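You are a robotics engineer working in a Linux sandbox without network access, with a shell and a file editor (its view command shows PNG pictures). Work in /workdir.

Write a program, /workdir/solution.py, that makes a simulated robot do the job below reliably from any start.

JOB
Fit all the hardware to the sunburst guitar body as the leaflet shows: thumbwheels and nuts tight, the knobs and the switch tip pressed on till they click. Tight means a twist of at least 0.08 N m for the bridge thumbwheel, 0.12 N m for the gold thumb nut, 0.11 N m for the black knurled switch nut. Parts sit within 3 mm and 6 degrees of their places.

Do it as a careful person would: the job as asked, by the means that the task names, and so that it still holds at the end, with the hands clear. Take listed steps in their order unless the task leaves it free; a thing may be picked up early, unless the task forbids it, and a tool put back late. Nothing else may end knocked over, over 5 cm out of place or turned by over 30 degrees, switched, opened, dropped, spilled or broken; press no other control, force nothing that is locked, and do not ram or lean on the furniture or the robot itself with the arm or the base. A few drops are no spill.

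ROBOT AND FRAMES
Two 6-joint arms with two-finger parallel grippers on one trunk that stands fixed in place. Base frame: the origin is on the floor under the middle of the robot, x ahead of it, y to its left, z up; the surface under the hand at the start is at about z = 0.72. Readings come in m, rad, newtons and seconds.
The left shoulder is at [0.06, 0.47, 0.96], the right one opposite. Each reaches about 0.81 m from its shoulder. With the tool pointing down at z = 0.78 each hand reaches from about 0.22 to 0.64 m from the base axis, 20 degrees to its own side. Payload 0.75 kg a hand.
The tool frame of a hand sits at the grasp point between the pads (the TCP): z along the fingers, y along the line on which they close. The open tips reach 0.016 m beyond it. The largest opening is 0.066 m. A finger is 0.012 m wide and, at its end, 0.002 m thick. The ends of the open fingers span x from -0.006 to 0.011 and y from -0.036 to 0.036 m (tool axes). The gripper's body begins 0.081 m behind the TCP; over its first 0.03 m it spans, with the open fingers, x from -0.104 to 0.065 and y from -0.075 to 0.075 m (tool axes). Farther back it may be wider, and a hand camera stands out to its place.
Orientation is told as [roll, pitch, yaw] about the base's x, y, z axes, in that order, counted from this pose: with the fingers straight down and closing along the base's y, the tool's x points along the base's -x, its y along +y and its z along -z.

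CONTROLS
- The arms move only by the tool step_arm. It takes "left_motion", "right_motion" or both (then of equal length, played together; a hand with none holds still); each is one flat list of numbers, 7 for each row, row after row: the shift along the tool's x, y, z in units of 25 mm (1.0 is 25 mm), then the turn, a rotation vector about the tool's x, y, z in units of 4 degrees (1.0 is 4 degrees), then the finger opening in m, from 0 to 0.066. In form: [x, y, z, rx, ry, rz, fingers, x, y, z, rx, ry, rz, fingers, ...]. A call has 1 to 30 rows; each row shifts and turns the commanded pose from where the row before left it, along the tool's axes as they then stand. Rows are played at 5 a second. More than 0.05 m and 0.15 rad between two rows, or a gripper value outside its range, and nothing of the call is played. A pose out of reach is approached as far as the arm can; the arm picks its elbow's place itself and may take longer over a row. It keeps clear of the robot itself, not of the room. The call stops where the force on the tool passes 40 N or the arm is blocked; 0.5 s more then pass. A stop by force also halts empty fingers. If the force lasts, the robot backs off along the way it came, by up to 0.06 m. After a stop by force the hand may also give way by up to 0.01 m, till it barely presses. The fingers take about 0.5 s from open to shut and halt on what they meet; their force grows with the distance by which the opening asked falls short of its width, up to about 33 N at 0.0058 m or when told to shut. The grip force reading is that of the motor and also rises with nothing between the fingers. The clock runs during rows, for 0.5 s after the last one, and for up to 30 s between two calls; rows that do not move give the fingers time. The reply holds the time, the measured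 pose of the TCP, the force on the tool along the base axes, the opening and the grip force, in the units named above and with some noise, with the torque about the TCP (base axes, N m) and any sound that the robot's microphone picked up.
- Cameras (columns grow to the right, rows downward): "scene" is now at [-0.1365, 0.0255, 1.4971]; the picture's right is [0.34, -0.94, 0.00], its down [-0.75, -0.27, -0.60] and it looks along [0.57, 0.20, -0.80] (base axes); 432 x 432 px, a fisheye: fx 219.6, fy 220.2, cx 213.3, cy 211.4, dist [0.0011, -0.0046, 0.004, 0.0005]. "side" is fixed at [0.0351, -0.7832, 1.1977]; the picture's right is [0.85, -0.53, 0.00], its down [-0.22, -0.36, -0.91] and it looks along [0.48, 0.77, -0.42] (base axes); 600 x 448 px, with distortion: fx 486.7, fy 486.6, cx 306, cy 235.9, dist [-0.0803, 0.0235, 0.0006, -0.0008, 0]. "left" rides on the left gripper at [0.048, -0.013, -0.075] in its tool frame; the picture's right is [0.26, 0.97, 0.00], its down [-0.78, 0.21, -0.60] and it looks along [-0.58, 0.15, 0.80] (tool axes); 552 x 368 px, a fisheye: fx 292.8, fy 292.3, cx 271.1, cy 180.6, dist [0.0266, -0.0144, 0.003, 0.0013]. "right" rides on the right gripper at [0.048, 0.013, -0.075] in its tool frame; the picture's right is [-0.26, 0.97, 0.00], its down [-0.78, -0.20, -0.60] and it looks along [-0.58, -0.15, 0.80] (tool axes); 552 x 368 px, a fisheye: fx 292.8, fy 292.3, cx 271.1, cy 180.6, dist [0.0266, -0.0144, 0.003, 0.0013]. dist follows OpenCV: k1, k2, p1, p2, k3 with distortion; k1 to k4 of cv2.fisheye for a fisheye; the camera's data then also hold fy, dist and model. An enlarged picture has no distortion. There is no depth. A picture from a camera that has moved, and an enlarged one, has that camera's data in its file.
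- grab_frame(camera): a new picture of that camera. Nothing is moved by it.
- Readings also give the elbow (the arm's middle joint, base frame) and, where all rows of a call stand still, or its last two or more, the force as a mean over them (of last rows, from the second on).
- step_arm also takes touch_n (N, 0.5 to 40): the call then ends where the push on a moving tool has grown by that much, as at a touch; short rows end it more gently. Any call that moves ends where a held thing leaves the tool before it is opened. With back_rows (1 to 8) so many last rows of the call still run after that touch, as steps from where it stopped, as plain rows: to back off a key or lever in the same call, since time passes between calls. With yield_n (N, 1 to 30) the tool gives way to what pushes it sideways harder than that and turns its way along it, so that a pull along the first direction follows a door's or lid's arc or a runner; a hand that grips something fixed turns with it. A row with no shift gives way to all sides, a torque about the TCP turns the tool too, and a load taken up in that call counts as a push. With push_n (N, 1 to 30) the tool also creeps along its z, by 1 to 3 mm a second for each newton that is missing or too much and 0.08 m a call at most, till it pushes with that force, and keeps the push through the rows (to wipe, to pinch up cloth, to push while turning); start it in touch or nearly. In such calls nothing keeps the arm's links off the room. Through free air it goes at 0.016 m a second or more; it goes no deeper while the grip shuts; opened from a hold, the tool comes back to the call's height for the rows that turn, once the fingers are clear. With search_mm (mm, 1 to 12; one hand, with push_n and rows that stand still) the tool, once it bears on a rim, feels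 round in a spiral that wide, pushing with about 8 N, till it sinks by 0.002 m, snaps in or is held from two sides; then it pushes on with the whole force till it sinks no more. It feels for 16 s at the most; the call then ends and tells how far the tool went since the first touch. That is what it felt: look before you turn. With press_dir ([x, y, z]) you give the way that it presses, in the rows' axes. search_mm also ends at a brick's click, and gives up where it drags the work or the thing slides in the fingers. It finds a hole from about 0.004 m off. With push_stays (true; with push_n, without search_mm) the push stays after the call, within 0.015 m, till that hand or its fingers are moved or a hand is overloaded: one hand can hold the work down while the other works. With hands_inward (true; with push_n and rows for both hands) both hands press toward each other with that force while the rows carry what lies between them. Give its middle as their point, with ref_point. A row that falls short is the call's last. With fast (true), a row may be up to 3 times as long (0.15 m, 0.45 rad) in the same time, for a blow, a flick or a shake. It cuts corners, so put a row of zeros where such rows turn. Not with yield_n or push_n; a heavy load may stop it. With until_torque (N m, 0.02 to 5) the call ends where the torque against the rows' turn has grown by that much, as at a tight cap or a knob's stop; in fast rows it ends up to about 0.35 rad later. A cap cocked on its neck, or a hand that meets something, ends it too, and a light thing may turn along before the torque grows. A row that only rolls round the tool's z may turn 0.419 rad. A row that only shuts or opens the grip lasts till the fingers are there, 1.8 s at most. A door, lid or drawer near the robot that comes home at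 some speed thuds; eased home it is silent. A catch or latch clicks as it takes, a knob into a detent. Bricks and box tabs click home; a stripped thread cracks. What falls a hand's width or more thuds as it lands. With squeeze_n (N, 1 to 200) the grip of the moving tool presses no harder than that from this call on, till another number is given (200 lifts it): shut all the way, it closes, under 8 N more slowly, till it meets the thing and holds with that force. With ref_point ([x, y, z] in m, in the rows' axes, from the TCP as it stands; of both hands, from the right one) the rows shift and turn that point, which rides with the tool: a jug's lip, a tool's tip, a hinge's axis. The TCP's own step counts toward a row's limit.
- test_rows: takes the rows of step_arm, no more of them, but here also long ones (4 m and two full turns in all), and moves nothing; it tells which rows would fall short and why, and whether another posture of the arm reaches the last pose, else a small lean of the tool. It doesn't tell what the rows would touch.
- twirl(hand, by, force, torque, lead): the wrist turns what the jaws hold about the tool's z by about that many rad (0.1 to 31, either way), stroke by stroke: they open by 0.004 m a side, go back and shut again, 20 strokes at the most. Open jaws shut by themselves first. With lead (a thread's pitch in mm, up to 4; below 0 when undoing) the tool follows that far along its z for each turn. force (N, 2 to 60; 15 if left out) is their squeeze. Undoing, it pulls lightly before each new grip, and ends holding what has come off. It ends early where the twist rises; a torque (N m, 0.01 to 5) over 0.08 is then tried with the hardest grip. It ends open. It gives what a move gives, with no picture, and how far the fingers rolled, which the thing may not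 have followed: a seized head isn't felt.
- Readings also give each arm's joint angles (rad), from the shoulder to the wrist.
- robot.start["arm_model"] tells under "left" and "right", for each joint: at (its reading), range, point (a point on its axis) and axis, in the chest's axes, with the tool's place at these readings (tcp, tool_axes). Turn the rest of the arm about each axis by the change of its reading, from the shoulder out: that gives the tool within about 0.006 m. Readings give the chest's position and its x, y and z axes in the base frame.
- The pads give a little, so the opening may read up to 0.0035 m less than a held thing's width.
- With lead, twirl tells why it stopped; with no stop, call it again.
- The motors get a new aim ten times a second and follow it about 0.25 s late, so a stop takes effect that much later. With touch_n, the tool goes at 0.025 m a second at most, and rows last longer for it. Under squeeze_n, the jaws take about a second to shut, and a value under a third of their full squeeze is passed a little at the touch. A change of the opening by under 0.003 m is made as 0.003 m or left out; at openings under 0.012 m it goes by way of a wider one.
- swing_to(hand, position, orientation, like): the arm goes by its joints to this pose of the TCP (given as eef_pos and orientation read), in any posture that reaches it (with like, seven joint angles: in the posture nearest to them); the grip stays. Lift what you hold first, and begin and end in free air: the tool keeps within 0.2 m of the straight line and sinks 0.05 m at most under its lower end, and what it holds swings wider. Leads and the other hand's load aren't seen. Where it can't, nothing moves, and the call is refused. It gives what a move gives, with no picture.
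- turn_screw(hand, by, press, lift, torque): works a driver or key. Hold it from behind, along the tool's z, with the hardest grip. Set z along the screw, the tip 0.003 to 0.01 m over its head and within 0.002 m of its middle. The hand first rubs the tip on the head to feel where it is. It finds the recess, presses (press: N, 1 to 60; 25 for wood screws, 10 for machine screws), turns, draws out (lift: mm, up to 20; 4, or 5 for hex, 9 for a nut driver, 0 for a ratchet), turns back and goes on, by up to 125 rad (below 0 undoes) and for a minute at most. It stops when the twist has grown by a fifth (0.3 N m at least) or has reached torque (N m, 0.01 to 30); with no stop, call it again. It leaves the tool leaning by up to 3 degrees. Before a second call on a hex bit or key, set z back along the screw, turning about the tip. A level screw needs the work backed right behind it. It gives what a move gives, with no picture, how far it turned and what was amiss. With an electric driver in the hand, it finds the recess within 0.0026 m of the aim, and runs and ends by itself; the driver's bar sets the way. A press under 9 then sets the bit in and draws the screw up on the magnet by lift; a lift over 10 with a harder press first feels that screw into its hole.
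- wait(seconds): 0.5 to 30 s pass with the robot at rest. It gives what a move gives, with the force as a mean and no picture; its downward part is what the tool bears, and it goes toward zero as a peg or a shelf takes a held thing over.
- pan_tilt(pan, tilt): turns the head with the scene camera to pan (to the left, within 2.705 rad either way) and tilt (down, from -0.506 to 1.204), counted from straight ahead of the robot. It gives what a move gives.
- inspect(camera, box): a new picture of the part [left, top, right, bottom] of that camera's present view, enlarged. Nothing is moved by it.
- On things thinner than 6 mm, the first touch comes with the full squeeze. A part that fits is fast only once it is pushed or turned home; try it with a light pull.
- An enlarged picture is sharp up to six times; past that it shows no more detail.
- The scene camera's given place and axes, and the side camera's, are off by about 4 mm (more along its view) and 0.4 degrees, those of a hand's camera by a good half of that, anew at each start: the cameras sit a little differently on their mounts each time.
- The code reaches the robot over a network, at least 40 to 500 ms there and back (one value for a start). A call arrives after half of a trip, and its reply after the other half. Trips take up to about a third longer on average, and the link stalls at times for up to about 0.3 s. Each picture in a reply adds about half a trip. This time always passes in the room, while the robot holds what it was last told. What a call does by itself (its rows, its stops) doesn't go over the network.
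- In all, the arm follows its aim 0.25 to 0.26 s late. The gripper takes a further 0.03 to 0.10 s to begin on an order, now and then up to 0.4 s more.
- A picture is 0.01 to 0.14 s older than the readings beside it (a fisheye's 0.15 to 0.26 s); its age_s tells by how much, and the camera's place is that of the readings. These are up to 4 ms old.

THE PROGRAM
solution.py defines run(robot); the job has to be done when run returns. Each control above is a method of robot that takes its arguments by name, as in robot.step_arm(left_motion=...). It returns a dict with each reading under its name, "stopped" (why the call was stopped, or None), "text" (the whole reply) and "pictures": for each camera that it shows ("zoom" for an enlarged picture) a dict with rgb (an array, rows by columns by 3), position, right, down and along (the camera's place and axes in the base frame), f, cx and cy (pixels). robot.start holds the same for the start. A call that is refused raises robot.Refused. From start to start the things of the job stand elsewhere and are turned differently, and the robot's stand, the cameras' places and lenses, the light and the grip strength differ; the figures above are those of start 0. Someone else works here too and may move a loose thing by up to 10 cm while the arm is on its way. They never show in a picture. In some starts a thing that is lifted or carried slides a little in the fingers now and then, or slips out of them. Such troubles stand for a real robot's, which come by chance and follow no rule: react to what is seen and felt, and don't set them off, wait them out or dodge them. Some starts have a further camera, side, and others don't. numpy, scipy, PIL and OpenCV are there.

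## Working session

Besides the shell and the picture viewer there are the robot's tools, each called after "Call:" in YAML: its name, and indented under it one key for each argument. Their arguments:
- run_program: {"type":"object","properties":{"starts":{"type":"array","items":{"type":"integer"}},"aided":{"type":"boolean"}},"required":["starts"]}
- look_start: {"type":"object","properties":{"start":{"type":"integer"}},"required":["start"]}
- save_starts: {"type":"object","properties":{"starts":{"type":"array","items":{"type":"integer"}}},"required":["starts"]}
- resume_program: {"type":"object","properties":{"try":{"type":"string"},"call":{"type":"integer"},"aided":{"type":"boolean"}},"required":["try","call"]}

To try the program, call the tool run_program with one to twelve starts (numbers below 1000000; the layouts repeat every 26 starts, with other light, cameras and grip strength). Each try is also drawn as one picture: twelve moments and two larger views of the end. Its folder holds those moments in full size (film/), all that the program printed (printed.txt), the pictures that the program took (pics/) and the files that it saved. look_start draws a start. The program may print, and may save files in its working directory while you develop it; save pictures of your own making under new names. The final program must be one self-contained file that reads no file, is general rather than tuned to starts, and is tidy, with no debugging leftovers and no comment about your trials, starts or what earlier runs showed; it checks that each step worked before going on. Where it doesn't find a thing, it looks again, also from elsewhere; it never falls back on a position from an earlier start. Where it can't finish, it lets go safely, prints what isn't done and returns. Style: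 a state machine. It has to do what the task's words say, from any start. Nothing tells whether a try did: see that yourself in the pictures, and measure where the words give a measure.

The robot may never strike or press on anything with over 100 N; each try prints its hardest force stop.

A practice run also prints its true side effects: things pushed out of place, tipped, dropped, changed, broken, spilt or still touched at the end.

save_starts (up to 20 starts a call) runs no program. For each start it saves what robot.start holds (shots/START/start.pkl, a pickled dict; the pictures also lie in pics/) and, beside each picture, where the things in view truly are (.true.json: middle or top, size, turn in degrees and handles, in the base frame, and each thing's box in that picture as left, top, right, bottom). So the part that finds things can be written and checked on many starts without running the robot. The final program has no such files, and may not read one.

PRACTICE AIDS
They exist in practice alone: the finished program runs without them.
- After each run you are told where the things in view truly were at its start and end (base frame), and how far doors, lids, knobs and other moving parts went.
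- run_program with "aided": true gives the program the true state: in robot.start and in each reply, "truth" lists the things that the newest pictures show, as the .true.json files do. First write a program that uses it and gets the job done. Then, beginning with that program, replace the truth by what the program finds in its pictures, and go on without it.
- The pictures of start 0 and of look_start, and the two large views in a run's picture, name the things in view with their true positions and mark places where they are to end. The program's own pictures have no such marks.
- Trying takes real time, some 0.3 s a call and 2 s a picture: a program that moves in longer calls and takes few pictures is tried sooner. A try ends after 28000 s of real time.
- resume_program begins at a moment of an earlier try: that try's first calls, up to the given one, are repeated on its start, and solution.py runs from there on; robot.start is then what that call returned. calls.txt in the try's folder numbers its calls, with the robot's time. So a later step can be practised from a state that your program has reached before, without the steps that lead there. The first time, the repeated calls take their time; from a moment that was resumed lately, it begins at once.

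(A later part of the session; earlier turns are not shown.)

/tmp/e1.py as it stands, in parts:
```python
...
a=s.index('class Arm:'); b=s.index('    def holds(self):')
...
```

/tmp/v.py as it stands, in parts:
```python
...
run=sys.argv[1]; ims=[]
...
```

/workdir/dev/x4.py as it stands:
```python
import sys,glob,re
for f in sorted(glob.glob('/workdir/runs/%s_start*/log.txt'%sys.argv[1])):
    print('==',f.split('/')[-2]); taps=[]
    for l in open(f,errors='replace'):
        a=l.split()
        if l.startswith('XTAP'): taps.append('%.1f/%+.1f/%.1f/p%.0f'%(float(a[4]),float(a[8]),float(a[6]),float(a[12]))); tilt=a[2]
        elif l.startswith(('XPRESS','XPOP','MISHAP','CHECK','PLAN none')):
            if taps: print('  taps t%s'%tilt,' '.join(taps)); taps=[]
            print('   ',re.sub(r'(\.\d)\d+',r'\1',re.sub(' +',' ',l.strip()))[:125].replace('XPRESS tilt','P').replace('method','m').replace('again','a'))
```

```bash
cd /workdir; cat dev/v.py | head -40; ls runs/025_start30/o | tail -5; ls runs/025_start37/o | tail -10; tail -32 runs/025_start37/log.txt | cut -c1-200; python3 dev/x4.py 025 | cut -c1-130 | tail -n +150
```

```text
import sys,cv2,glob,numpy as np,pickle
run=sys.argv[1]; ims=[]
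raw=len(sys.argv)>3
for n in sys.argv[2].split(','):
    if raw:
        d=pickle.load(open('/workdir/runs/%s/v/%04d.pkl'%(run,int(n)),'rb'))[0]; im=cv2.imdecode(d['png'],1)[...,::-1]
        im=np.ascontiguousarray((255*(im/255.)**.75).astype(np.uint8)); cv2.putText(im,n,(3,14),0,.5,(0,255,255),1)
    else:
        im=cv2.imread(glob.glob('/workdir/runs/%s/o/%04d_*'%(run,int(n)))[0])
    s=500/max(im.shape[:2]); im=cv2.resize(im,None,fx=s,fy=s,interpolation=cv2.INTER_AREA if s<1 else cv2.INTER_CUBIC)
    c=np.zeros((500,500,3),np.uint8); c[:im.shape[0],:im.shape[1]]=im; ims.append(c)
k=min(3,len(ims))
while len(ims)%k: ims.append(np.zeros((500,500,3),np.uint8))
cv2.imwrite('/tmp/m1.png',np.vstack([np.hstack(ims[i:i+k]) for i in range(0,len(ims),k)]))
0024_.jpg
0025_.jpg
0026_.jpg
0027_.jpg
0028_switch_tip.jpg
0026_.jpg
0027_.jpg
0028_switch_tip.jpg
0029_switch_tip.jpg
0030_switch_tip.jpg
0031_switch_tip.jpg
0032_switch_tip.jpg
0033_switch_tip.jpg
0034_switch_tip.jpg
0035_switch_tip.jpg
  update 30 doubt 9.84 part 0.53/655 by [-0.3  0.1  0.2] [-0.1 -0.3 -0. ]
  update 30 doubt 45.4 part 0.54/656 by [-0.2  0.1  0.2] [-0.1 -1.9  0. ]
grasp miss [0.8 0.5 0.5]
R t 144 rows 0 touch  F [-2.6  0.1  2.2] Mz 0.10 gap 9 grip 32.4   
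R t 145 rows 5 miss [ 0.2 -1.5  0.6 -1.6  2.4 -6. ] F [12.1  1.5 -3.2] Mz 0.05 gap 9 grip 32.9   
STATE CARRY switch tip tries 1 real 243 cpu 26.2 pic 30
picture 31 right 1390 
  update 31 doubt 15.2 part 0.26/216 by [-0.   0.1  0.6] [ 0.1  0.7 -0. ]
  update 31 doubt 27.9 part 0.27/217 by [0.1 0.1 0.6] [ 0.1  1.9 -0. ]
  update 31 doubt 63.5 part 0.26/162 by [ 5.4 -0.8 -8.6] [ 2.5 19.1 -0. ]
MISHAP CARRY the part is not seen in the fingers
STATE RECOVER switch tip tries 2 real 245 cpu 26.4 pic 31
R t 148 rows 5 miss [-1.   0.1 -0.8  2.4  1.6  0.3] F [ 1.2  0.4 -4.3] Mz -0.07 gap 9 grip 33.1   
picture 32 right 293 
  update 32 doubt 3.01 board 0.75/355 by [-0.7  0.3  0.1] [0.1 0.2 0. ]
picture 33 right 1390 
  update 33 doubt 15.2 part 0.28/218 by [0.1 0.1 0.6] [ 0.   0.5 -0. ]
  update 33 doubt 27.9 part 0.27/217 by [0.2 0.1 0.7] [-0.1  1.2 -0. ]
  update 33 doubt 63.5 part 0.23/125 by [  2.3  -0.1 -17.1] [ 0.5 40.2 -0. ]
R t 155 rows 31 miss [  2.6   1.4   3.4  10.3 -18.2 -18.8] F [ 7.8  3.1 -1.5] Mz -0.04 gap 9 grip 33.1   
R t 155 rows 31 miss [  1.8   0.7   2.8   8.  -12.9   2.4] F [ 7.3  2.3 -1.9] Mz -0.04 gap 9 grip 33.3   
R t 157 rows 6 miss [-1.5 -0.2 -0.2 -0.   1.   6. ] F [-3.5 -1.5  1.7] Mz 0.00 gap 9 grip 32.8   
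picture 34 right 293 
  update 34 doubt 3.79 board 0.54/131 by [-0.9 -1.3 -1. ] [-0.1  0.2 -0.1]
R t 159 rows 5 miss [ 0.9  0.9  1.6  3.5 -2.   3.5] F [-5.3 -2.2  1.6] Mz -0.03 gap 9 grip 33.5   
picture 35 right 293 
  update 35 doubt 2.82 board 0.58/102 by [1.5 0.9 1. ] [ 0.1 -0.3  0. ]
  update 35 doubt 3.2 part 0.88/43 by [-0.4 -0.1  0.8] [ 0.1 -0.4 -0. ]
R t 161 rows 4 touch [1.  0.4 1.1 2.8 0.  1. ] F [-3.3 -0.6  4.1] Mz -0.02 gap 9 grip 33.1   
R t 162 rows 0 touch  F [-0.1 -0.6  0.2] Mz 0.03 gap 22.1 grip 0   
R t 164 rows 5 miss [-2.2 -0.9 -0.9 -8.1 13.2 -1.3] F [ 1.8  0.9 -3.5] Mz 0.07 gap 22.1 grip 0.1   
STATE SEARCH switch tip tries 1 real 279 cpu 26.8 pic 35
  taps t19.6 21.2/+0.0/0.1/p0
    P 19.6 m 2 a 0 click False moved 0.1 -2.8 z 18.4 ahead 0.1 lean -0.5 pivot 0.5
    P 19.6 m 2 a 1 click False moved 0.5 -0.6 z 17.9 ahead 0.6 lean -0.6 pivot 0.6
    P 19.6 m 2 a 2 click True moved 0.6 -4.4 z 13.4 ahead 1.2 lean -0.7 pivot 0.8
    XPOP 26 eard: snapheard: pop
  taps t18.4 22.6/-0.9/1.2/p0 22.8/-0.2/0.9/p0 22.9/-0.3/0.3/p0 22.3/+0.7/0.8/p1 22.9/-0.4/1.1/p1 22.5/+0.6/0.7/p1 21.3/+0.6/0.6/p
    MISHAP INSERT no seat
  taps t17.5 22.1/-0.0/0.0/p0 20.3/+0.3/0.4/p0
    P 17.5 m 3 a 0 click False moved 0.1 -1.7 z 18.6 ahead 0.4 lean -0.5 pivot 0.1
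    P 17.5 m 3 a 1 click False moved -0.1 -0.3 z 18.4 ahead 0.4 lean -1.2 pivot 0.1
    P 17.5 m 3 a 2 click False moved -0.2 -0.1 z 18.4 ahead 0.6 lean -1.9 pivot 0.1
  taps t17.1 21.2/+0.0/0.0/p0
    P 17.1 m 0 a 0 click False moved -0.9 -2.2 z 19.5 ahead -0.1 lean -0.1 pivot 0.1
    P 17.1 m 0 a 1 click False moved -0.6 -0.3 z 19.3 ahead -0.1 lean 0.2 pivot 0.1
    P 17.1 m 0 a 2 click False moved -0.6 -0.4 z 20.2 ahead 0.0 lean -15 pivot 15.2
  taps t28.1 23.0/-0.4/0.4/p0 22.3/-0.5/0.6/p0 22.0/-0.6/0.7/p0 24.3/+0.8/1.4/p0 21.8/-0.4/0.6/p1 22.2/-0.7/0.7/p1 21.8/-0.7/0.7/p
    MISHAP INSERT no seat
  taps t27.1 23.6/-0.5/0.5/p0 22.5/-0.9/1.0/p0 22.1/-1.0/1.0/p1 24.6/+1.1/1.2/p1 21.3/-0.2/0.3/p1 21.9/-0.1/0.2/p1 21.9/-0.6/0.6/p
    MISHAP INSERT no seat
  taps t25.7 21.0/-0.2/0.3/p0
    P 25.7 m 1 a 0 click False moved -1.9 -2.4 z 19 ahead -0.1 lean -4.4 pivot 5.3
    P 25.7 m 1 a 1 click True moved -2.4 -5.0 z 14.9 ahead -1.3 lean -2.7 pivot 8.9
    CHECK switch tip seen True q 1.1 xyz [-0.9 -1.2 15.6] axis [-3.1 -3. ] yaw 45.6 fastened True
== 025_start37
    MISHAP CARRY the part is not seen in the fingers
== 025_start38
  taps t28.7 22.0/-0.3/0.6/p0 23.2/-0.6/0.6/p0 21.7/-0.4/0.8/p1 21.8/-0.1/0.3/p1 21.8/-0.1/0.4/p1 22.0/-0.2/0.5/p2 20.8/+0.2/0.3/p
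    P 28.7 m 2 a 0 click False moved -0.0 -2.5 z 18.3 ahead 0.3 lean -0.9 pivot 2.1
    P 28.7 m 2 a 1 click True moved 0.2 -4.5 z 13.9 ahead 0.4 lean -0.6 pivot 2.3
    XPOP 26 eard: snapheard: pop
  taps t26.6 22.6/-0.3/0.7/p0 23.1/-1.0/1.0/p0 20.8/+0.4/0.4/p0
    P 26.6 m 3 a 0 click False moved -0.5 -2.3 z 18.8 ahead 1.0 lean -6.7 pivot 6.2
    P 26.6 m 3 a 1 click False moved 0.0 -0.3 z 18.7 ahead 1.0 lean -7.5 pivot 6.3
    P 26.6 m 3 a 2 click False moved -0.1 -0.0 z 18.9 ahead 0.8 lean -8.1 pivot 6.3
  taps t28.5 21.1/+0.0/0.4/p1
    P 28.5 m 0 a 0 click False moved -1.4 -2.4 z 19 ahead 0.4 lean -10.2 pivot 11.1
    P 28.5 m 0 a 1 click False moved 2.3 -1.4 z 17.2 ahead 0.7 lean -5.6 pivot 16.6
  taps t28.6 21.6/-0.0/0.5/p0 21.0/+0.2/0.3/p1
    P 28.6 m 1 a 0 click False moved -1.8 -2.4 z 19 ahead 0.5 lean -7.7 pivot 8.7
    P 28.6 m 1 a 1 click True moved -1.6 -5.5 z 14.1 ahead -0.4 lean -6.8 pivot 16.5
    XPOP 26 eard: snapheard: pop
  taps t28.5 20.8/+0.2/2.5/p1 22.0/-0.0/1.9/p2 21.0/-1.5/3.1/p2 22.6/+0.6/0.7/p2 21.4/+0.4/1.6/p2 20.0/-1.2/2.6/p2 20.6/-0.5/0.5/p
    P 28.5 m 2 a 0 click False moved -0.3 -7.9 z 12.8 ahead 0.3 lean -2.8 pivot 5.3
    P 28.5 m 2 a 1 click False moved -0.1 -0.3 z 12.5 ahead 0.6 lean -2.9 pivot 5.2
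    P 28.5 m 2 a 2 click False moved 0.0 -0.1 z 12.3 ahead 1.0 lean -2.3 pivot 4.6
  taps t25.4 19.0/-0.9/2.0/p0
    P 25.4 m 3 a 0 click False moved -0.8 -6.3 z 13.6 ahead -0.2 lean -4.2 pivot 3.4
    P 25.4 m 3 a 1 click False moved -1.1 -0.5 z 13.6 ahead -0.4 lean -4.8 pivot 3.4
    P 25.4 m 3 a 2 click False moved -0.9 -0.5 z 13.3 ahead -0.4 lean -4.4 pivot 2.6
  taps t22.6 10.5/-8.3/8.4/p0 10.2/-7.4/7.4/p0 10.0/-7.2/7.2/p0 10.1/-7.7/7.8/p1 9.2/-7.6/7.8/p0 9.9/-8.0/8.0/p0 9.7/-7.9/7.9/p0
    MISHAP INSERT no seat
  taps t22.8 21.4/-0.3/0.4/p0 21.6/-0.4/0.6/p0 21.5/-0.7/0.7/p0 22.3/-0.4/0.5/p0 21.7/-0.4/0.5/p0 21.0/-0.4/0.7/p0
    P 22.8 m 0 a 0 click False moved -1.8 -2.3 z 19.1 ahead -0.2 lean -7.5 pivot 7.3
    P 22.8 m 0 a 1 click False moved 0.8 -1.3 z 17.8 ahead -0.0 lean -6.6 pivot 13.9
== 025_start55
  taps t39.8 21.2/-0.9/0.9/p0
    P 39.8 m 3 a 0 click False moved -0.1 -2.9 z 18.5 ahead -0.8 lean -0.0 pivot 0.4
    P 39.8 m 3 a 1 click True moved -1.4 -3.8 z 15.2 ahead -0.5 lean -7.1 pivot 5.7
    XPOP 26 eard: snapheard: pop
  taps t34.9 20.7/-0.7/0.7/p0
    P 34.9 m 0 a 0 click False moved -3.2 -2.7 z 19.8 ahead -0.1 lean -19.3 pivot 20.4
  taps t41 22.1/-1.3/1.3/p1 20.8/-0.6/0.6/p7
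    P 41 m 1 a 0 click False moved 0.6 -1.4 z 20.1 ahead -0.2 lean -14.7 pivot 23.4
  taps t40.3 21.4/-0.8/1.0/p0 23.9/+0.9/1.1/p0 23.8/+0.8/0.8/p0 24.0/+0.5/1.4/p0 22.2/-1.1/1.2/p0 21.4/-1.0/1.1/p1 21.0/-0.9/0.9/p
    P 40.3 m 2 a 0 click False moved -0.2 -2.2 z 18.9 ahead -1.1 lean 0.3 pivot 0.8
    P 40.3 m 2 a 1 click False moved 0.2 -0.5 z 18.3 ahead -0.9 lean 0.4 pivot 0.9
    P 40.3 m 2 a 2 click True moved 0.4 -4.5 z 14 ahead -0.5 lean 0.4 pivot 1.0
    XPOP 26 eard: snapheard: pop
  taps t48.7 7.3/-8.3/8.4/p6 7.3/-8.0/8.0/p6 7.8/-7.3/7.4/p6 7.6/-8.2/8.4/p6 8.4/-8.9/8.9/p6 7.4/-7.5/7.6/p6 8.8/-6.8/6.8/p6
    MISHAP INSERT no seat
  taps t46.3 22.6/-0.8/0.9/p0 21.0/-0.6/0.6/p1
    P 46.3 m 3 a 0 click False moved -0.9 -2.7 z 18.5 ahead -1.4 lean -1.1 pivot 0.9
    P 46.3 m 3 a 1 click False moved -0.1 -0.3 z 18.6 ahead -1.1 lean -2.3 pivot 1.2
    P 46.3 m 3 a 2 click False moved -0.5 -0.2 z 18.5 ahead -1.6 lean -3.2 pivot 1.3
  taps t44 24.4/+0.2/1.0/p1 24.5/+1.1/1.4/p1 24.0/+0.6/0.8/p2 24.2/-0.5/0.6/p2 21.5/-1.5/1.5/p2 24.1/+0.7/1.1/p2 24.1/+0.7/0.9/p3
    MISHAP INSERT no seat
  taps t41.7 21.8/-1.4/1.5/p0 24.1/-0.5/1.1/p0 23.8/+1.0/1.4/p0 24.0/+0.8/1.1/p0 21.3/-0.9/1.0/p0
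    P 41.7 m 0 a 0 click False moved -1.3 -3.5 z 18.6 ahead -1.0 lean -6.1 pivot 6.8
    P 41.7 m 0 a 1 click False moved 0.4 -0.8 z 17.7 ahead -0.1 lean -5.2 pivot 12.5
  taps t40.1 21.4/-1.0/1.1/p0 24.0/+0.9/1.4/p0 24.2/+0.3/0.3/p0 21.3/-1.1/1.2/p0
    P 40.1 m 1 a 0 click False moved -2.6 -3.3 z 18.3 ahead -1 lean -7.3 pivot 7.9
    P 40.1 m 1 a 1 click False moved -0.6 -0.9 z 17.4 ahead -0.5 lean -7.3 pivot 16.2
  taps t39.4 21.2/-1.4/1.4/p0
    P 39.4 m 2 a 0 click False moved 0.3 -2.1 z 19 ahead -1.0 lean 0.8 pivot 0.1
== 025_start56
```

```bash
cd /workdir; sed -n 135,150p src/d_models.py; sed -n 245,297p src/d_models.py; cat src/e_vision.py | sed -n 1,266p
```

```text
    shape.circle(3.3, 0, facing=-1)
    return shape


def tip_shape():
    shape = Shape(0.7)
    shape.cylinder(5, 0, 17, CREAM, CREAM, rounding=4.7)
    return shape


def knob_shape(colour):
    shape = Shape(1.0)
    shape.cylinder(11.9, 0, 15.2, colour, colour, rounding=2.9, hole=(ROUND, 6))
    shape.circle(6, 15.3)
    shape.paint_level(ROUND, 6, 15.3, GOLD)
    shape.paint_level(ROUND, 11.9, 0, colour, facing=-1)
        self.name, self.shape, self.leans = name, shape, np.array((0, *leans)) * DEG
        self.round, self.slender = half_x == half_y, height > 3 * half_x
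        self.half, self.height = np.array([half_x, half_y]) * MM, height * MM
        self.grip_low, self.grip_width = grip_low * MM, (grip_width or 2 * half_y) * MM
        self.middle = np.array([0, 0, self.height / 2])
        self.radius = math.hypot(half_x, height / 2) * MM
        bounds = Shape()
        bounds.solid(*((ROUND, half_x + 0.1) if self.round else (box_core(half_x, half_y), 0)), 0, height)
        self.hull = bounds.solids[0]
        rim = polygon_core(half_x, 12) if self.round else box_core(half_x, half_y)
        self.corners = np.vstack([np.c_[rim, np.full(len(rim), z)] for z in (0, height)]) * MM
        edges = shape.edges[::2]
        a, b, rounded = edges[:, 6:9], edges[:, 9:12], edges[:, 12:13]
        skin = [edges[:, :3] + rounded * out for out in (a, b, unit(a + b))]
        self.skin = np.unique(np.vstack([*skin, np.zeros(3)]).round(4), axis=0)
        self.colour = np.bincount(shape.patches[:, 7].astype(int), shape.patches[:, 6]).argmax()

    def visible(self, cov):
        """A covariance of the part's pose without the spin, if that does not show."""
        keep = np.r_[np.ones(5), not self.round]
        return cov * np.outer(keep, keep)

    def unusual(self, leaning):
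        """A handicap for a lean: the slenderer a part, the likelier it lies on its side."""
        odds = 0.12 * math.log(1.3 * self.half[0] * 2 / self.height)
        return max(0.0, odds if leaning > 0.8 else 0.05 if leaning > 0.2 else -3 * odds)


KINDS = {kind.name: kind for kind in (
    Kind("pickup ring", ring_shape(), 44.3, 23.4, 8.3, 1.8),
    Kind("cream pickup", twin_shape(CREAM), 35, 19, 26.7, 19.5),
    Kind("black pickup", twin_shape(DARK), 35, 19, 26.7, 19.5),
    Kind("tailpiece", tailpiece_shape(), 52, 9.5, 12, 2.5),
    Kind("coil cover", cover_shape(), 35.8, 10.65, 13.7, 4),
    Kind("copper coil", coil_shape(), 33, 7.8, 26, 18),
    Kind("bridge", bridge_shape(), 45, 7, 14, 2),
    Kind("washer", ring_nut_shape(17, 1.6, 5.9, CREAM, CREAM), 17, 17, 1.6, 0.3),
    Kind("black knob", knob_shape(DARK), 11.9, 11.9, 15.2, 3, leans=(90, 180)),
    Kind("amber knob", knob_shape(AMBER), 11.9, 11.9, 15.2, 3, leans=(90, 180)),
    Kind("jack", jack_shape(), 11, 11, 28, 21.2, 15, leans=(77.5, 180)),
    Kind("thumb nut", cap_nut_shape(), 7.9, 7.9, 12, 2, leans=(90, 180)),
    Kind("switch nut", ring_nut_shape(8.15, 6, 5.8, DARK, DARK), 8.15, 8.15, 6, 1.3, leans=(90,)),
    Kind("thumbwheel", ring_nut_shape(9.05, 6.1, 2.8, None, STEEL), 9.05, 9.05, 6.1, 1.3, leans=(90,)),
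    Kind("switch tip", tip_shape(), 5, 5, 17, 3, leans=(90,)))}
COUNTS = {name: 1 + (name in ("pickup ring", "black knob", "amber knob", "thumb nut", "thumbwheel")) for name in KINDS}


class Part:
    """A piece of hardware. Its pose is kept in the frame of what bears it: board, body or a hand."""

    def __init__(self, kind, parent, local, find):
        self.kind, self.parent, self.local, self.find = kind, parent, local, find
        self.fitted, self.quality = False, 0.0


# ---------------------------------------------------------------- vision

def features(rgb):
    """Redness, yellowness and brightness, scaled so that steps in each count about alike."""
    total = rgb.sum(-1) + 30
    return np.stack([3 * (rgb[..., 0] - rgb[..., 1]) / total, 6 * (rgb[..., 1] - rgb[..., 2]) / total,
                     0.35 * np.log(total / 400)], -1)


def sample(image, uv, border=cv2.BORDER_CONSTANT):
    grid = np.ascontiguousarray(uv.reshape(len(uv), -1, 2), np.float32)
    values = cv2.remap(image, grid, None, cv2.INTER_LINEAR, borderMode=border)
    return values.reshape(uv.shape[:-1] + image.shape[2:])


class View:
    """A picture with its lens, and the camera's pose as the robot reads it."""

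    def __init__(self, picture, camera):
        self.camera = camera
        self.rgb = picture["rgb"]
        self.size = np.array(self.rgb.shape[1::-1])
        self.focus = np.array([picture["f"], picture.get("fy", picture["f"])], np.float32)
        self.centre = np.array([picture["cx"], picture["cy"]], np.float32)
        self.fisheye = [float(k) for k in picture["dist"]] if picture.get("model") == "fisheye" else None
        u, _, v = np.linalg.svd(np.array([picture["right"], picture["down"], picture["along"]]).T)
        self.read = pose(u @ v, picture["position"])
        self.joints, self.gap = None, 0.0
        self.tint(1.0)

    def tint(self, balance):
        self.smooth = cv2.GaussianBlur(self.rgb.astype(np.float32) * np.float32(balance), (0, 0), 0.8)
        self.maps = {}

    def bend(self, angle):
        k, square = self.fisheye, angle * angle
        return 1 + square * (k[0] + square * (k[1] + square * (k[2] + square * k[3])))

    def project(self, points):
        if self.fisheye:
            off = np.hypot(points[..., 0], points[..., 1]) + 1e-9
            angle = np.arctan2(off, points[..., 2])
            scale = angle * self.bend(np.minimum(angle, 1.5)) / off
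        else:
            scale = 1 / np.maximum(points[..., 2], 1e-4)
        return points[..., :2] * scale[..., None] * self.focus + self.centre

    def rays(self, uv):
        xy = (uv - self.centre) / self.focus
        if not self.fisheye:
            return unit(np.concatenate([xy, np.ones(xy.shape[:-1] + (1,))], -1))
        angle = off = np.linalg.norm(xy, axis=-1, keepdims=True) + 1e-9
        for _ in range(5):
            angle = off / self.bend(angle)
        return np.concatenate([xy * np.sin(angle) / off, np.cos(angle)], -1)

    def inside(self, uv, margin=3):
        return ((uv > margin) & (uv < self.size - 1 - margin)).all(-1)

    def pixel_map(self, kind, level):
        """Halved level times: the direction of edges as a doubled angle, or the likeness to a colour."""
        if (kind, level) not in self.maps:
            if level and kind != "features":
                found = cv2.pyrDown(self.pixel_map(kind, level - 1))
            elif kind == "features":
                found = features(self.smooth)
            elif kind == "edges":
                f = cv2.GaussianBlur(self.pixel_map("features", 0), (0, 0), 1.0)
                gx, gy = cv2.Sobel(f, -1, 1, 0, scale=0.5), cv2.Sobel(f, -1, 0, 1, scale=0.5)
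                xx, xy, yy = dot(gx, gx), dot(gx, gy), dot(gy, gy)
                found = np.stack([xx - yy, 2 * xy], -1) / (xx + yy + 0.13 ** 2)[..., None]
            else:
                found = colour_likeness(self.pixel_map("features", 0), kind)
            self.maps[kind, level] = found.astype(np.float32)
        return self.maps[kind, level]

    def look_up(self, kind, level, uv):
        return sample(self.pixel_map(kind, level), uv / 2 ** level)


class Sight:
    """A shape in a view. place(x) is its pose in the camera's frame for the state x."""

    def __init__(self, view, shape, place, screens=None, slack=0.08 * MM):
        self.view, self.shape, self.place, self.slack = view, shape, place, slack
        self.screens = screens or Solids()
        self.match = self.length = 0.0

    def motion(self, x, active):
        """How the shape moves in the camera's frame with each entry of the state."""
        back, D = inv(self.place(x)), np.zeros((6, len(x)))
        for i in active:
            moved = self.place(x + 1e-6 * (np.arange(len(x)) == i)) @ back
            D[:, i] = np.r_[moved[:3, 3], rotvec(moved)] / 1e-6
        return D

    def shown(self, T, points, margin):
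        keep = np.flatnonzero(self.view.inside(self.view.project(points), margin))
        return keep[~Solids().add(self.shape.solids, T, -0.15 * MM).joined(self.screens).hide(points[keep])]

    def edges(self, T, margin=3):
        """Visible edge samples: points, pixels, normals and lengths in the picture, colour steps."""
        edges, R = self.shape.edges, T[:3, :3]
        points = carry(T, edges[:, :3])
        tangent, a, b = (edges[:, i:i + 3] @ R.T for i in (3, 6, 9))
        ray, radius = unit(points), edges[:, 12]
        face_a, face_b = dot(a, ray), dot(b, ray)
        across = np.cross(ray, tangent)
        length = edges[:, 13] * np.linalg.norm(across, axis=1)
        silhouette = face_a * face_b < 0
        across = unit(across) * np.where(silhouette & (dot(across, a + b) > 0), 1, -1)[:, None]
        crease = (np.maximum(face_a, face_b) < -0.1) & (radius < 0.7 * MM)
        crease &= ~edges[:, 14:].any(1) | (face_a == face_b)
        out = np.where(crease[:, None], unit(a + b), across)
        bulge = 1 + 0.5 * radius ** 2 / dot(points, points)
        points = points + out * (radius * bulge)[:, None]
        keep = np.flatnonzero(crease | silhouette)
        keep = keep[self.shown(T, points[keep], margin)]
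        points, across = points[keep], across[keep]
        self.kept = keep  #D
        uv = self.view.project(points)
        along = (self.view.project(points + 1e-5 * np.cross(ray[keep], across)) - uv) / 1e-5
        normal = unit(np.c_[along[:, 1], -along[:, 0]])
        return points, uv, normal, length[keep] * np.linalg.norm(along, axis=1), edges[keep, 14:]

    def patches(self, T, margin=3):
        """Visible patches: points, areas in square pixels, colours."""
        patches = self.shape.patches
        points = carry(T, patches[:, :3])
        facing = -dot(patches[:, 3:6] @ T[:3, :3].T, unit(points))
        keep = np.flatnonzero(facing > 0.05)
        keep = keep[self.shown(T, points[keep], margin)]
        area = patches[:, 6] * facing * self.view.focus[0] ** 2 / dot(points, points)
        return points[keep], area[keep], patches[keep, 7].astype(int)

    def quality(self, x):
        """The share of the edges that were found, with a bonus for patches that have their colours."""
        points, area, colours = self.patches(self.place(x))
        if not len(points):
            return self.match
        f = features(sample(self.view.smooth, self.view.project(points)))
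        coloured = sum(colour_likeness(f[colours == c], c) @ area[colours == c] for c in set(colours))
        return self.match + 0.6 * coloured / area.sum()

    def measure(self, x, reach):
        """Finds the colour steps within reach of each edge sample, along its normal."""
        points, uv, normal, length, contrast = self.edges(self.place(x))
        self.length, self.match = length.sum(), 0.0
        if len(points) < 4:
            return False
        here = dot(uv, normal)
        slope = np.stack([dot(self.view.project(points + e), normal) - here for e in np.eye(3) * 1e-6], 1) / 1e-6
        self.rows, self.pivot = np.hstack([slope, np.cross(points, slope)]), points.mean(0)
        self.noise = np.hypot(0.5, self.slack * np.linalg.norm(slope, axis=1))
        self.share, self.lengths = np.minimum(length / 5, 1), length
        steps = np.arange(-reach - 3, reach + 3.1, 0.75)
        sideways = np.c_[-normal[:, 1], normal[:, 0]] * np.clip(length / 3, 0.7, 2.5)[:, None]
        line = uv[:, None] + steps[:, None] * normal[:, None]
        profile = sum(sample(self.view.smooth, line + k * sideways[:, None], cv2.BORDER_REPLICATE)
                      for k in (-1, 0, 1)) / 3
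        f = features(profile)
        change = f[:, 4:] - f[:, :-4]
        strength = np.where(contrast.any(1)[:, None], dot(change, unit(contrast)[:, None]),
                            np.linalg.norm(change, axis=-1))
        peak = np.zeros_like(strength)
        peak[:, 2:-2] = np.where((strength[:, 2:-2] >= strength[:, 1:-3]) & (strength[:, 2:-2] > strength[:, 3:-1]),
                                 strength[:, 2:-2], 0)
        best = np.argsort(-peak, axis=1)[:, :4]
        index = np.arange(len(points))[:, None]
        found = np.maximum(peak[index, best] - 0.03, 0)
        self.strength = found ** 2 / (found ** 2 + 0.08 ** 2)
        middle = np.clip(best, 2, peak.shape[1] - 3) + 2
        window = middle[..., None] + np.arange(-2, 3)
        jump = profile[index, middle + 2] - profile[index, middle - 2]
        rise = dot(profile[index[..., None], window + 1] - profile[index[..., None], window - 1], jump[:, :, None])
        rise = np.maximum(rise - 0.4 * rise.max(-1, keepdims=True), 0) + 1e-9
        self.offsets = dot(rise, steps[window]) / rise.sum(-1)
        self.drawn = uv, normal  #D
        return True

    def evidence(self, twist, width):
        """Information and pull on the shape's twist, from the steps near where the edges are expected."""
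        miss = self.offsets - (self.rows @ twist)[:, None]
        sigma = np.hypot(width, self.noise)
        weight = self.strength * np.exp(-0.5 * (miss / sigma[:, None]) ** 2)
        total = weight.sum(1)
        target = dot(weight, self.offsets) / (total + 1e-9)
        weighted = self.rows.T * (self.share * total / (total + 0.25) / (self.noise ** 2 + 0.25 * width ** 2))
        self.hits = (self.strength * np.exp(-0.5 * (miss / (1.3 * self.noise[:, None])) ** 2)).max(1)
        self.match = self.hits @ self.lengths / self.length
        about = np.eye(6)
        about[:3, 3:] = np.cross(np.eye(3), self.pivot)
        floor = about @ spread(0.5 * self.slack / MM, 0.02) @ about.T
        information = weighted @ self.rows
        damp = np.linalg.inv(np.eye(6) + information @ floor)
        return damp @ information, damp @ weighted @ target


def refine(sights, mean, cov, start=None, reaches=(7, 4)):
    """Updates a Gaussian state so that the sights' edges lie on the steps in their pictures."""
    x, identity = (mean if start is None else start).copy(), np.eye(len(mean))
    motions = [sight.motion(x, np.flatnonzero(np.diag(cov))) for sight in sights]
    gain = identity
    for reach in reaches:
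        seen = [(sight, D) for sight, D in zip(sights, motions) if sight.measure(x, reach)]
        step = np.zeros(len(x))
        for width in reach * np.array([0.5, 0.35, 0.22, 0.12, 0.06]):
            information, pull = 0 * identity, np.zeros(len(x))
            for sight, D in seen:
                H, g = sight.evidence(D @ step, width)
                information, pull = information + D.T @ H @ D, pull + D.T @ g
            gain = np.linalg.inv(identity + cov @ information)
            step = gain @ (cov @ pull + mean - x)
        x += step
    cov = gain @ cov
    return x, (cov + cov.T) / 2


def twisted(points, twists):
    """The points under each of many twists about the origin."""
    angle = np.linalg.norm(twists[:, 3:], axis=1)[:, None, None] + 1e-9
    K = np.cross(np.eye(3), twists[:, None, 3:]) / angle
    R = np.eye(3) + np.sin(angle) * K + (1 - np.cos(angle)) * K @ K
    return points.astype(np.float32) @ R.transpose(0, 2, 1).astype(np.float32) + twists[:, None, :3].astype(np.float32)


def search(sight, mean, cov, colour=1.0, tries=250):
    """Searches a Gaussian state, coarse to fine, for the place where a shape's edges and colours fit."""
    view, T = sight.view, sight.place(mean)
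    points, uv, normal, length, _ = sight.edges(T, margin=-40)
    if len(points) < 4:
        return mean
    thin = slice(None, None, 1 + len(points) // 220)
    points, normal, length = points[thin], normal[thin], length[thin]
    doubled = np.c_[normal[:, 0] ** 2 - normal[:, 1] ** 2, 2 * normal.prod(1)] * (length / length.sum())[:, None]
    spots, area, colours = sight.patches(T, margin=-40)
    thin = slice(None, None, 1 + len(spots) // 200)
    spots, area, colours = spots[thin], area[thin] / (area[thin].sum() + 1e-9), colours[thin]
    pivot, D = points.mean(0), sight.motion(mean, np.flatnonzero(np.diag(cov)))
    D[:3] += np.cross(D[3:].T, pivot).T
    values, vectors = np.linalg.eigh(D @ cov @ D.T)
    live = values > 1e-11
    basis, back = vectors[:, live] * np.sqrt(values[live]), vectors[:, live] / np.sqrt(values[live])
    cloud = np.vstack([points, spots]) - pivot
    random = np.random.default_rng(1)
    centre, root = np.zeros(live.sum()), np.eye(live.sum())
    for turn in range(9):
        draws = centre + random.standard_normal((tries * (3 if turn == 0 else 1), len(centre))) @ root.T
        draws[0] = centre
        moved = twisted(cloud, draws @ basis.T) + pivot.astype(np.float32)
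        uv = view.project(moved)
        scatter = np.median(np.linalg.norm(uv[1:40, ::5] - uv[0, ::5], axis=-1))
        level = int(np.clip(math.log2(max(scatter, 1e-3) / 4), 0, 3))
        score = dot(view.look_up("edges", level, uv[:, :len(points)]), doubled).sum(1) * 1.5 ** level
        for kind in np.unique(colours) if colour else ():
            these = np.flatnonzero(colours == kind)
            score += colour * view.look_up(kind, level, uv[:, len(points) + these]) @ area[these]
        score -= 0.004 * dot(draws, draws)
        elite = draws[np.argsort(-score)[:tries // 10]]
        centre = elite[:6].mean(0)
        root = np.linalg.cholesky(0.8 * (elite - centre).T @ (elite - centre) / len(elite) + 0.2 * root @ root.T)
        if scatter < 2.5:
            break
    return mean + cov @ D.T @ back @ centre
```

```bash
cd /workdir; python3 - <<'E'
import cv2,glob,numpy as np,subprocess
subprocess.run('python3 dev/v.py 025_start30 27,28,28; cp /tmp/m1.png /tmp/a.png; python3 dev/v.py 025_start37 30,31,33; cp /tmp/m1.png /tmp/b.png',shell=True)
cv2.imwrite('/tmp/m1.png',np.vstack([cv2.imread('/tmp/a.png'),cv2.imread('/tmp/b.png')]))
E
```

```text
(no output)
```

View /tmp/m1.png

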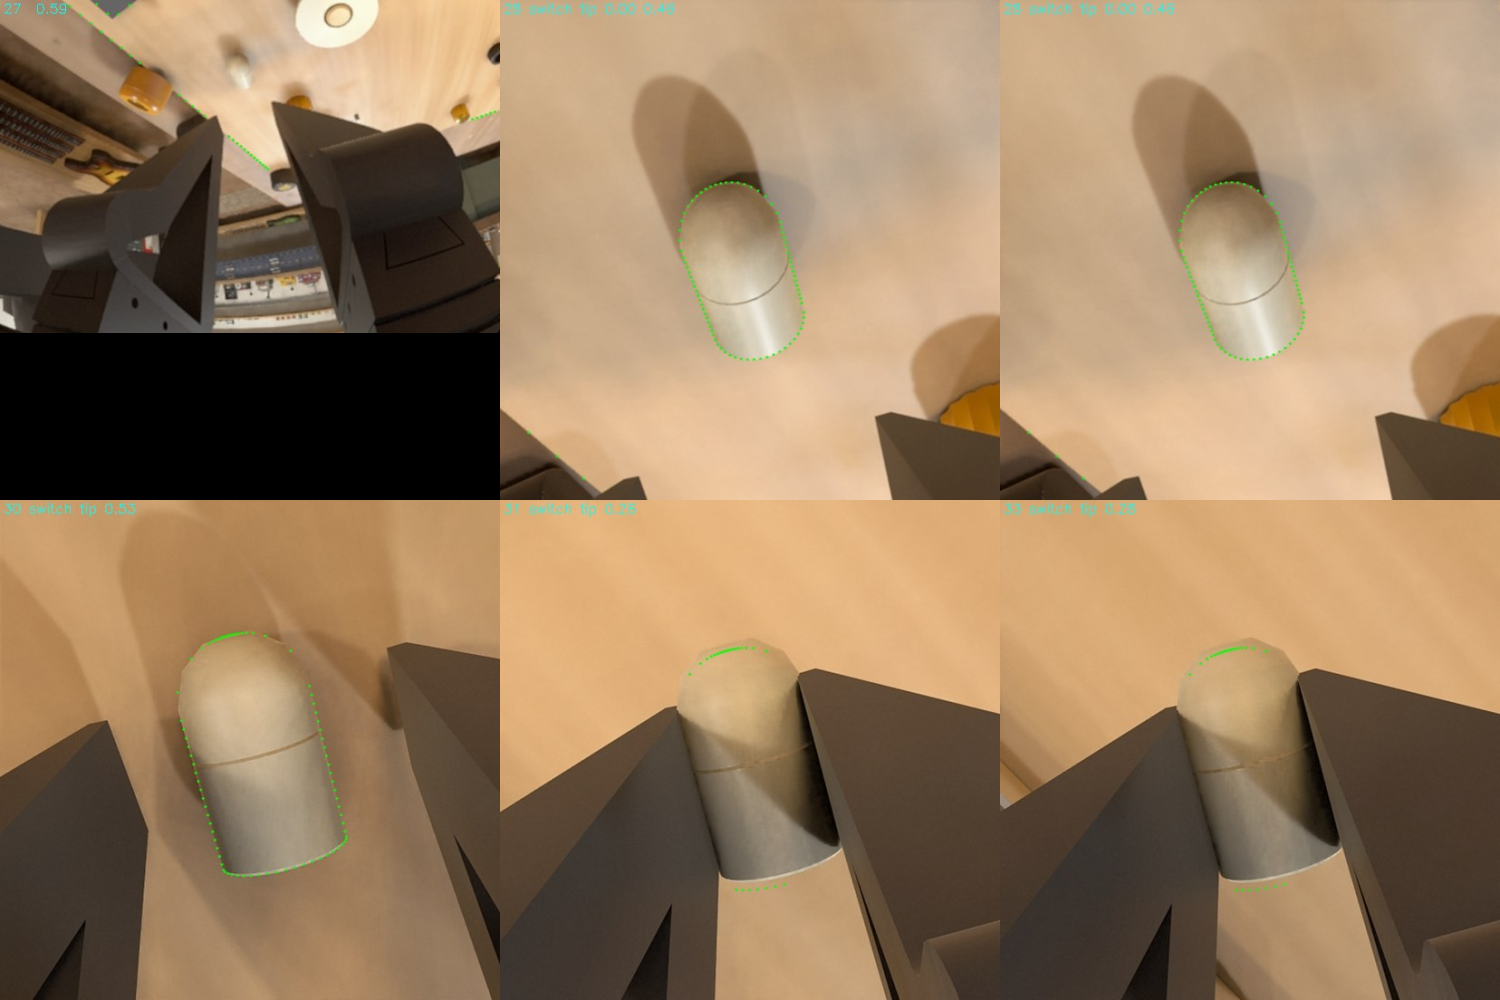

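```bash
cd /workdir; sed -n 1,150p src/c_shape.py; cat dev/lib.py
```

```text
# ---------------------------------------------------------------- shapes

def box_core(half_x, half_y, at=(0, 0)):
    half = np.maximum((half_x, half_y), 0.001)
    return np.array([(1, -1), (1, 1), (-1, 1), (-1, -1)]) * half + at


def polygon_core(radius, sides, at=(0, 0), turn=0.0):
    a = turn + np.arange(sides) * 2 * math.pi / sides
    return np.c_[np.cos(a), np.sin(a)] * radius + at


def side_normals(core):
    side = unit(np.roll(core, -1, 0) - core)
    return np.c_[side[:, 1], -side[:, 0]]


def outline(core, corner, step):
    """Points, outward normals and lengths along a convex polygon that is grown by a radius."""
    normals, rows = side_normals(core), []
    for before, normal, a, b in zip(np.roll(normals, 1, 0), normals, core, np.roll(core, -1, 0)):
        first = math.atan2(before[1], before[0])
        sweep = wrap(math.atan2(normal[1], normal[0]) - first)
        if corner > 0.6:
            count = max(round(corner * sweep / step), round(sweep / 0.4), 1)
            for angle in first + (np.arange(count) + 0.5) / count * sweep:
                n = np.array([math.cos(angle), math.sin(angle)])
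                rows.append(np.r_[a + corner * n, n, corner * sweep / count])
        length = np.linalg.norm(b - a)
        count = round(length / step)
        rows += [np.r_[a + (b - a) * (i + 0.5) / count + corner * normal, normal, length / count]
                 for i in range(count)]
    return np.array(rows)


class Shape:
    """A rigid thing: the edges that pictures show, convex solids, and coloured patches.

    It is described in mm and kept in m. An edge sample holds its point, tangent, the normals of the
    faces on both sides, the radius that rounds it, its length, and the colour step across it if known.
    """

    def __init__(self, step=1.0):
        self.step = step
        self.edges = np.zeros((0, 17))
        self.patches = np.zeros((0, 8))
        self.solids = []

    def add_edges(self, points, tangents, a, b, radius, length, contrast):
        rows = np.zeros((len(points), 17))
        rows[:, 0:3], rows[:, 3:6], rows[:, 6:9], rows[:, 9:12] = points * MM, tangents, a, b
        rows[:, 12], rows[:, 13], rows[:, 14:] = radius * MM, length * MM, contrast
        self.edges = np.vstack([self.edges, rows])

    def line(self, start, end, a, b, radius=0.0, contrast=0.0):
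        start, end = np.array(start, float), np.array(end, float)
        length = np.linalg.norm(end - start)
        count = max(1, round(length / self.step))
        points = start + (end - start) * (np.arange(count)[:, None] + 0.5) / count
        self.add_edges(points, unit(end - start), unit(np.array(a, float)), unit(np.array(b, float)),
                       radius, length / count, contrast)

    def rim(self, path, z, facing=1, radius=0.0, flat=False, contrast=0.0):
        """A level edge along an outline: of an upper (1) or lower (-1) face, or drawn flat on it."""
        out = np.c_[path[:, 2:4], np.zeros(len(path))]
        points = np.c_[path[:, :2], np.full(len(path), z - facing * radius)] - radius * out
        self.add_edges(points, np.cross(out, UP), facing * UP, facing * UP if flat else out,
                       radius, path[:, 4], contrast)

    def mark(self, core, corner, z, contrast=0.0, facing=1):
        self.rim(outline(core, corner, self.step), z, facing, flat=True, contrast=contrast)

    def circle(self, radius, z, at=(0, 0), contrast=0.0, facing=1):
        self.mark(box_core(0, 0, at), radius, z, contrast, facing)

    def solid(self, core, corner, low, high):
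        normals = side_normals(core)
        if corner > 0.6:
            normals = polygon_core(1, 16 if corner > 4 else 8)
        reach = (core @ normals.T).max(0) + corner * math.cos(math.pi / len(normals))
        planes = np.vstack([np.c_[normals, np.zeros(len(normals)), reach], (0, 0, 1, high), (0, 0, -1, -low)])
        self.solids.append(planes * (1, 1, 1, MM))

    def paint(self, points, normals, area, colour):
        rows = np.zeros((len(points), 8))
        rows[:, :3], rows[:, 3:6], rows[:, 6], rows[:, 7] = points * MM, normals, area * MM ** 2, colour
        self.patches = np.vstack([self.patches, rows])

    def paint_level(self, core, corner, z, colour, hole=None, facing=1):
        """Patches on a level face, without those in a hole given as core and corner."""
        pitch = 1.6 * self.step
        low, high = core.min(0) - corner, core.max(0) + corner
        count = np.maximum(np.round((high - low) / pitch), 1)
        cell = (high - low) / count
        grid = low + (np.indices(count.astype(int)).reshape(2, -1).T + 0.5) * cell
        keep = self.covers(core, corner, grid)
        if hole:
            keep &= ~self.covers(*hole, grid)
        self.paint(np.c_[grid[keep], np.full(keep.sum(), z)], facing * UP, cell.prod(), colour)

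    @staticmethod
    def covers(core, corner, points):
        normals = np.vstack([side_normals(core), polygon_core(1, 16)])
        return (points @ normals.T < (core @ normals.T).max(0) + corner).all(1)

    def prism(self, core, corner, low, high, side=None, top=None, rounding=0.0, chamfer=0.0, foot=True, hole=None,
              mirror=False):
        """An upright prism with the colours of its side and top; its upper rim is rounded or chamfered.

        A side that mirrors the ground hardly stands out from it, so its edges count for less.
        """
        path, shoulder = outline(core, corner, self.step), high - rounding - chamfer
        if chamfer:
            for size, z, inner in ((corner, shoulder, False), (corner - chamfer, high, True)):
                bevel = outline(core, size, self.step)
                out = np.c_[bevel[:, 2:4], np.zeros(len(bevel))]
                self.add_edges(np.c_[bevel[:, :2], np.full(len(bevel), z)], np.cross(out, UP), unit(out + UP),
                               UP if inner else out, 0, bevel[:, 4] * (0.35 if mirror and not inner else 1), 0)
        else:
            self.rim(path, high, 1, rounding)
        upper = len(self.edges)
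        if foot:
            self.rim(path, low, -1)
        normals = np.c_[side_normals(core), np.zeros(len(core))]
        for point, a, b in zip(core, np.roll(normals, 1, 0), normals):
            if shoulder - low > 1.2:
                self.line((*point, low), (*point, shoulder), a, b, corner)
        self.edges[upper:, 13] *= 0.35 if mirror else 1
        self.solid(core, corner, low, shoulder)
        if shoulder < high - 0.5:
            self.solid(core, corner - chamfer - 0.35 * rounding, shoulder, high - 0.3 * rounding)
        if side is not None:
            path = outline(core, corner, 1.6 * self.step)
            count = max(1, round((high - low) / (1.6 * self.step)))
            for z in low + (np.arange(count) + 0.5) / count * (high - low - 0.4 * rounding):
                self.paint(np.c_[path[:, :2], np.full(len(path), z)], np.c_[path[:, 2:4], 0 * path[:, 0]],
                           path[:, 4] * (high - low) / count, side)
        if top is not None:
            self.paint_level(core, corner - 0.4 * rounding, high, top, hole)

    def cylinder(self, radius, low, high, side=None, top=None, at=(0, 0), **options):
        self.prism(box_core(0, 0, at), radius, low, high, side, top, **options)

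    def block(self, half_x, half_y, corner, low, high, side=None, top=None, at=(0, 0), **options):
        self.prism(box_core(half_x - corner, half_y - corner, at), corner, low, high, side, top, **options)

    def include(self, other, T):
        """Takes in another shape at a pose, with every second sample of it."""
import sys,os; sys.path.insert(0,'/workdir/dev')
os.environ['OPENBLAS_NUM_THREADS']='1'
import build
open('/tmp/sol_dev.py','w').write(build.source()); exec(compile(build.source(),'/tmp/sol_dev.py','exec'))
import glob
from PIL import Image
_log[0]=sys.stdout
START=pickle.load(open('/workdir/shots/0/start.pkl','rb'))
def sheet(ims,out='/tmp/m1.png',cols=3,w=None):
    if w: ims=[cv2.resize(i,(w,i.shape[0]*w//i.shape[1]),interpolation=cv2.INTER_AREA) for i in ims]
    H=max(i.shape[0] for i in ims); W=max(i.shape[1] for i in ims); M=np.zeros((H*((len(ims)+cols-1)//cols),W*cols,3),np.uint8)
    for k,i in enumerate(ims): M[k//cols*H:k//cols*H+i.shape[0],k%cols*W:k%cols*W+i.shape[1]]=i
    Image.fromarray(M).save(out)
def load_view(run,n,world=None):
    d,x,cov,mount,balance,parts,tag=pickle.load(open(f'/workdir/runs/{run}/v/{n:04d}.pkl','rb'))
    w=world or World(START); w.x,w.cov,w.mount=x,cov,mount
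    v=View.__new__(View); v.__dict__.update(d); v.rgb=cv2.imdecode(d['png'],1); del v.png; v.maps={}; v.tag=tag
    v.smooth=cv2.GaussianBlur(v.rgb.astype(np.float32),(0,0),.8)
    if 'Part' in globals():
        w.parts=[]
        for p in parts:
            q=Part.__new__(Part); q.__dict__.update(p); q.kind=KINDS[p['kind']]; w.parts.append(q)
        w.joints=d.get('all_joints',{}); w.tracked=w.parts[d['tracked']] if d.get('tracked') is not None else None
    return v,w
def tags(run):
    out={}
    for l in open(f'/workdir/runs/{run}/log.txt'):
        if l.startswith('TAG'):
            a=l.replace('[',' ').replace(']',' ').split(); out.setdefault(a[2],[]).append((int(a[1]),np.array(a[3:6],float)*MM))
    return out
def crop(v,w,p,r,size=330,gamma=.75):
    c=carry(inv(w.eye(v)),p); u=v.project(c); k=size/2/(r/c[2]*v.focus[0]); M=np.array([[k,0,size/2-k*u[0]],[0,k,size/2-k*u[1]]])
    return (255*(cv2.warpAffine(v.rgb,M,(size,size),flags=cv2.INTER_CUBIC)/255.)**gamma).astype(np.uint8),M
```

```bash
cd /workdir; grep -a -B1 -A0 "^XTAP" runs/025_start35/log.txt | head -4; grep -a "^picture.*1[0-9][0-9][0-9] $" runs/025_start35/log.txt | head -30 | tr '\n' ' '; ls runs/025_start35/o | grep tip | head -20 | tr '\n' ' '; echo; ls runs/025_start33/o | grep tip | head -20 | tr '\n' ' '; ls runs/025_start33/o | tail -3; ls runs/025_start35/o | tail -3; grep -n "def unit" -A3 src/b_geometry.py
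```

```text
STATUS xyz [-0.3 -0.3 22. ] axis [ 0.1 -0.1] yaw 30.1 q 0.735
XTAP tilt 40 z 22 off 0.387 ahead -0.376 lean 0.06 pivot 0.217
--
STATUS xyz [-0.6 -0.3 21.8] axis [ 0.1 -0.1] yaw 29.9 q 0.652
picture 28 right 1212  picture 29 right 1387  picture 30 right 1393  picture 31 right 1394  picture 35 right 1404  picture 36 right 1398  picture 37 right 1393  picture 38 right 1398  picture 42 right 1166  picture 43 right 1343  picture 44 right 1394  picture 45 right 1394  picture 63 right 1012  picture 65 right 1034  picture 67 right 1045  picture 69 right 1048  picture 71 right 1398  picture 75 right 1075  picture 76 right 1353  picture 77 right 1398  picture 78 right 1398  picture 86 right 1018  picture 88 right 1106  picture 90 right 1402  picture 94 right 1076  picture 96 right 1031  picture 97 right 1336  picture 98 right 1396  picture 99 right 1396  picture 115 right 1000  0028_switch_tip.jpg 0029_switch_tip.jpg 0030_switch_tip.jpg 0031_switch_tip.jpg 0032_switch_tip.jpg 0033_switch_tip.jpg 0035_switch_tip.jpg 0036_switch_tip.jpg 0037_switch_tip.jpg 0038_switch_tip.jpg 0039_switch_tip.jpg 0040_switch_tip.jpg 0042_switch_tip.jpg 0043_switch_tip.jpg 0044_switch_tip.jpg 0045_switch_tip.jpg 0046_switch_tip.jpg 0047_switch_tip.jpg 0048_switch_tip.jpg 0049_switch_tip.jpg 
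0028_switch_tip.jpg 0029_switch_tip.jpg 0030_switch_tip.jpg 0031_switch_tip.jpg 0032_switch_tip.jpg 0033_switch_tip.jpg 0035_switch_tip.jpg 0036_switch_tip.jpg 0037_switch_tip.jpg 0038_switch_tip.jpg 0039_switch_tip.jpg 0040_switch_tip.jpg 0042_switch_tip.jpg 0043_switch_tip.jpg 0044_switch_tip.jpg 0045_switch_tip.jpg 0046_switch_tip.jpg 0047_switch_tip.jpg 0048_switch_tip.jpg 0049_switch_tip.jpg 0134_switch_tip.jpg
0135_switch_tip.jpg
0136_switch_tip.jpg
0203_switch_tip.jpg
0204_switch_tip.jpg
0205_switch_tip.jpg
5:def unit(v):
6-    return v / (np.linalg.norm(v, axis=-1, keepdims=True) + 1e-12)
7-
8-
```

```bash
cd /workdir; python3 - <<'E'
import cv2,glob,numpy as np,subprocess
subprocess.run('python3 dev/v.py 025_start35 31,45,49; cp /tmp/m1.png /tmp/a.png; python3 dev/v.py 025_start33 45,49,136; cp /tmp/m1.png /tmp/b.png',shell=True)
cv2.imwrite('/tmp/m1.png',np.vstack([cv2.imread('/tmp/a.png'),cv2.imread('/tmp/b.png')]))
E
```

```text
(no output)
```

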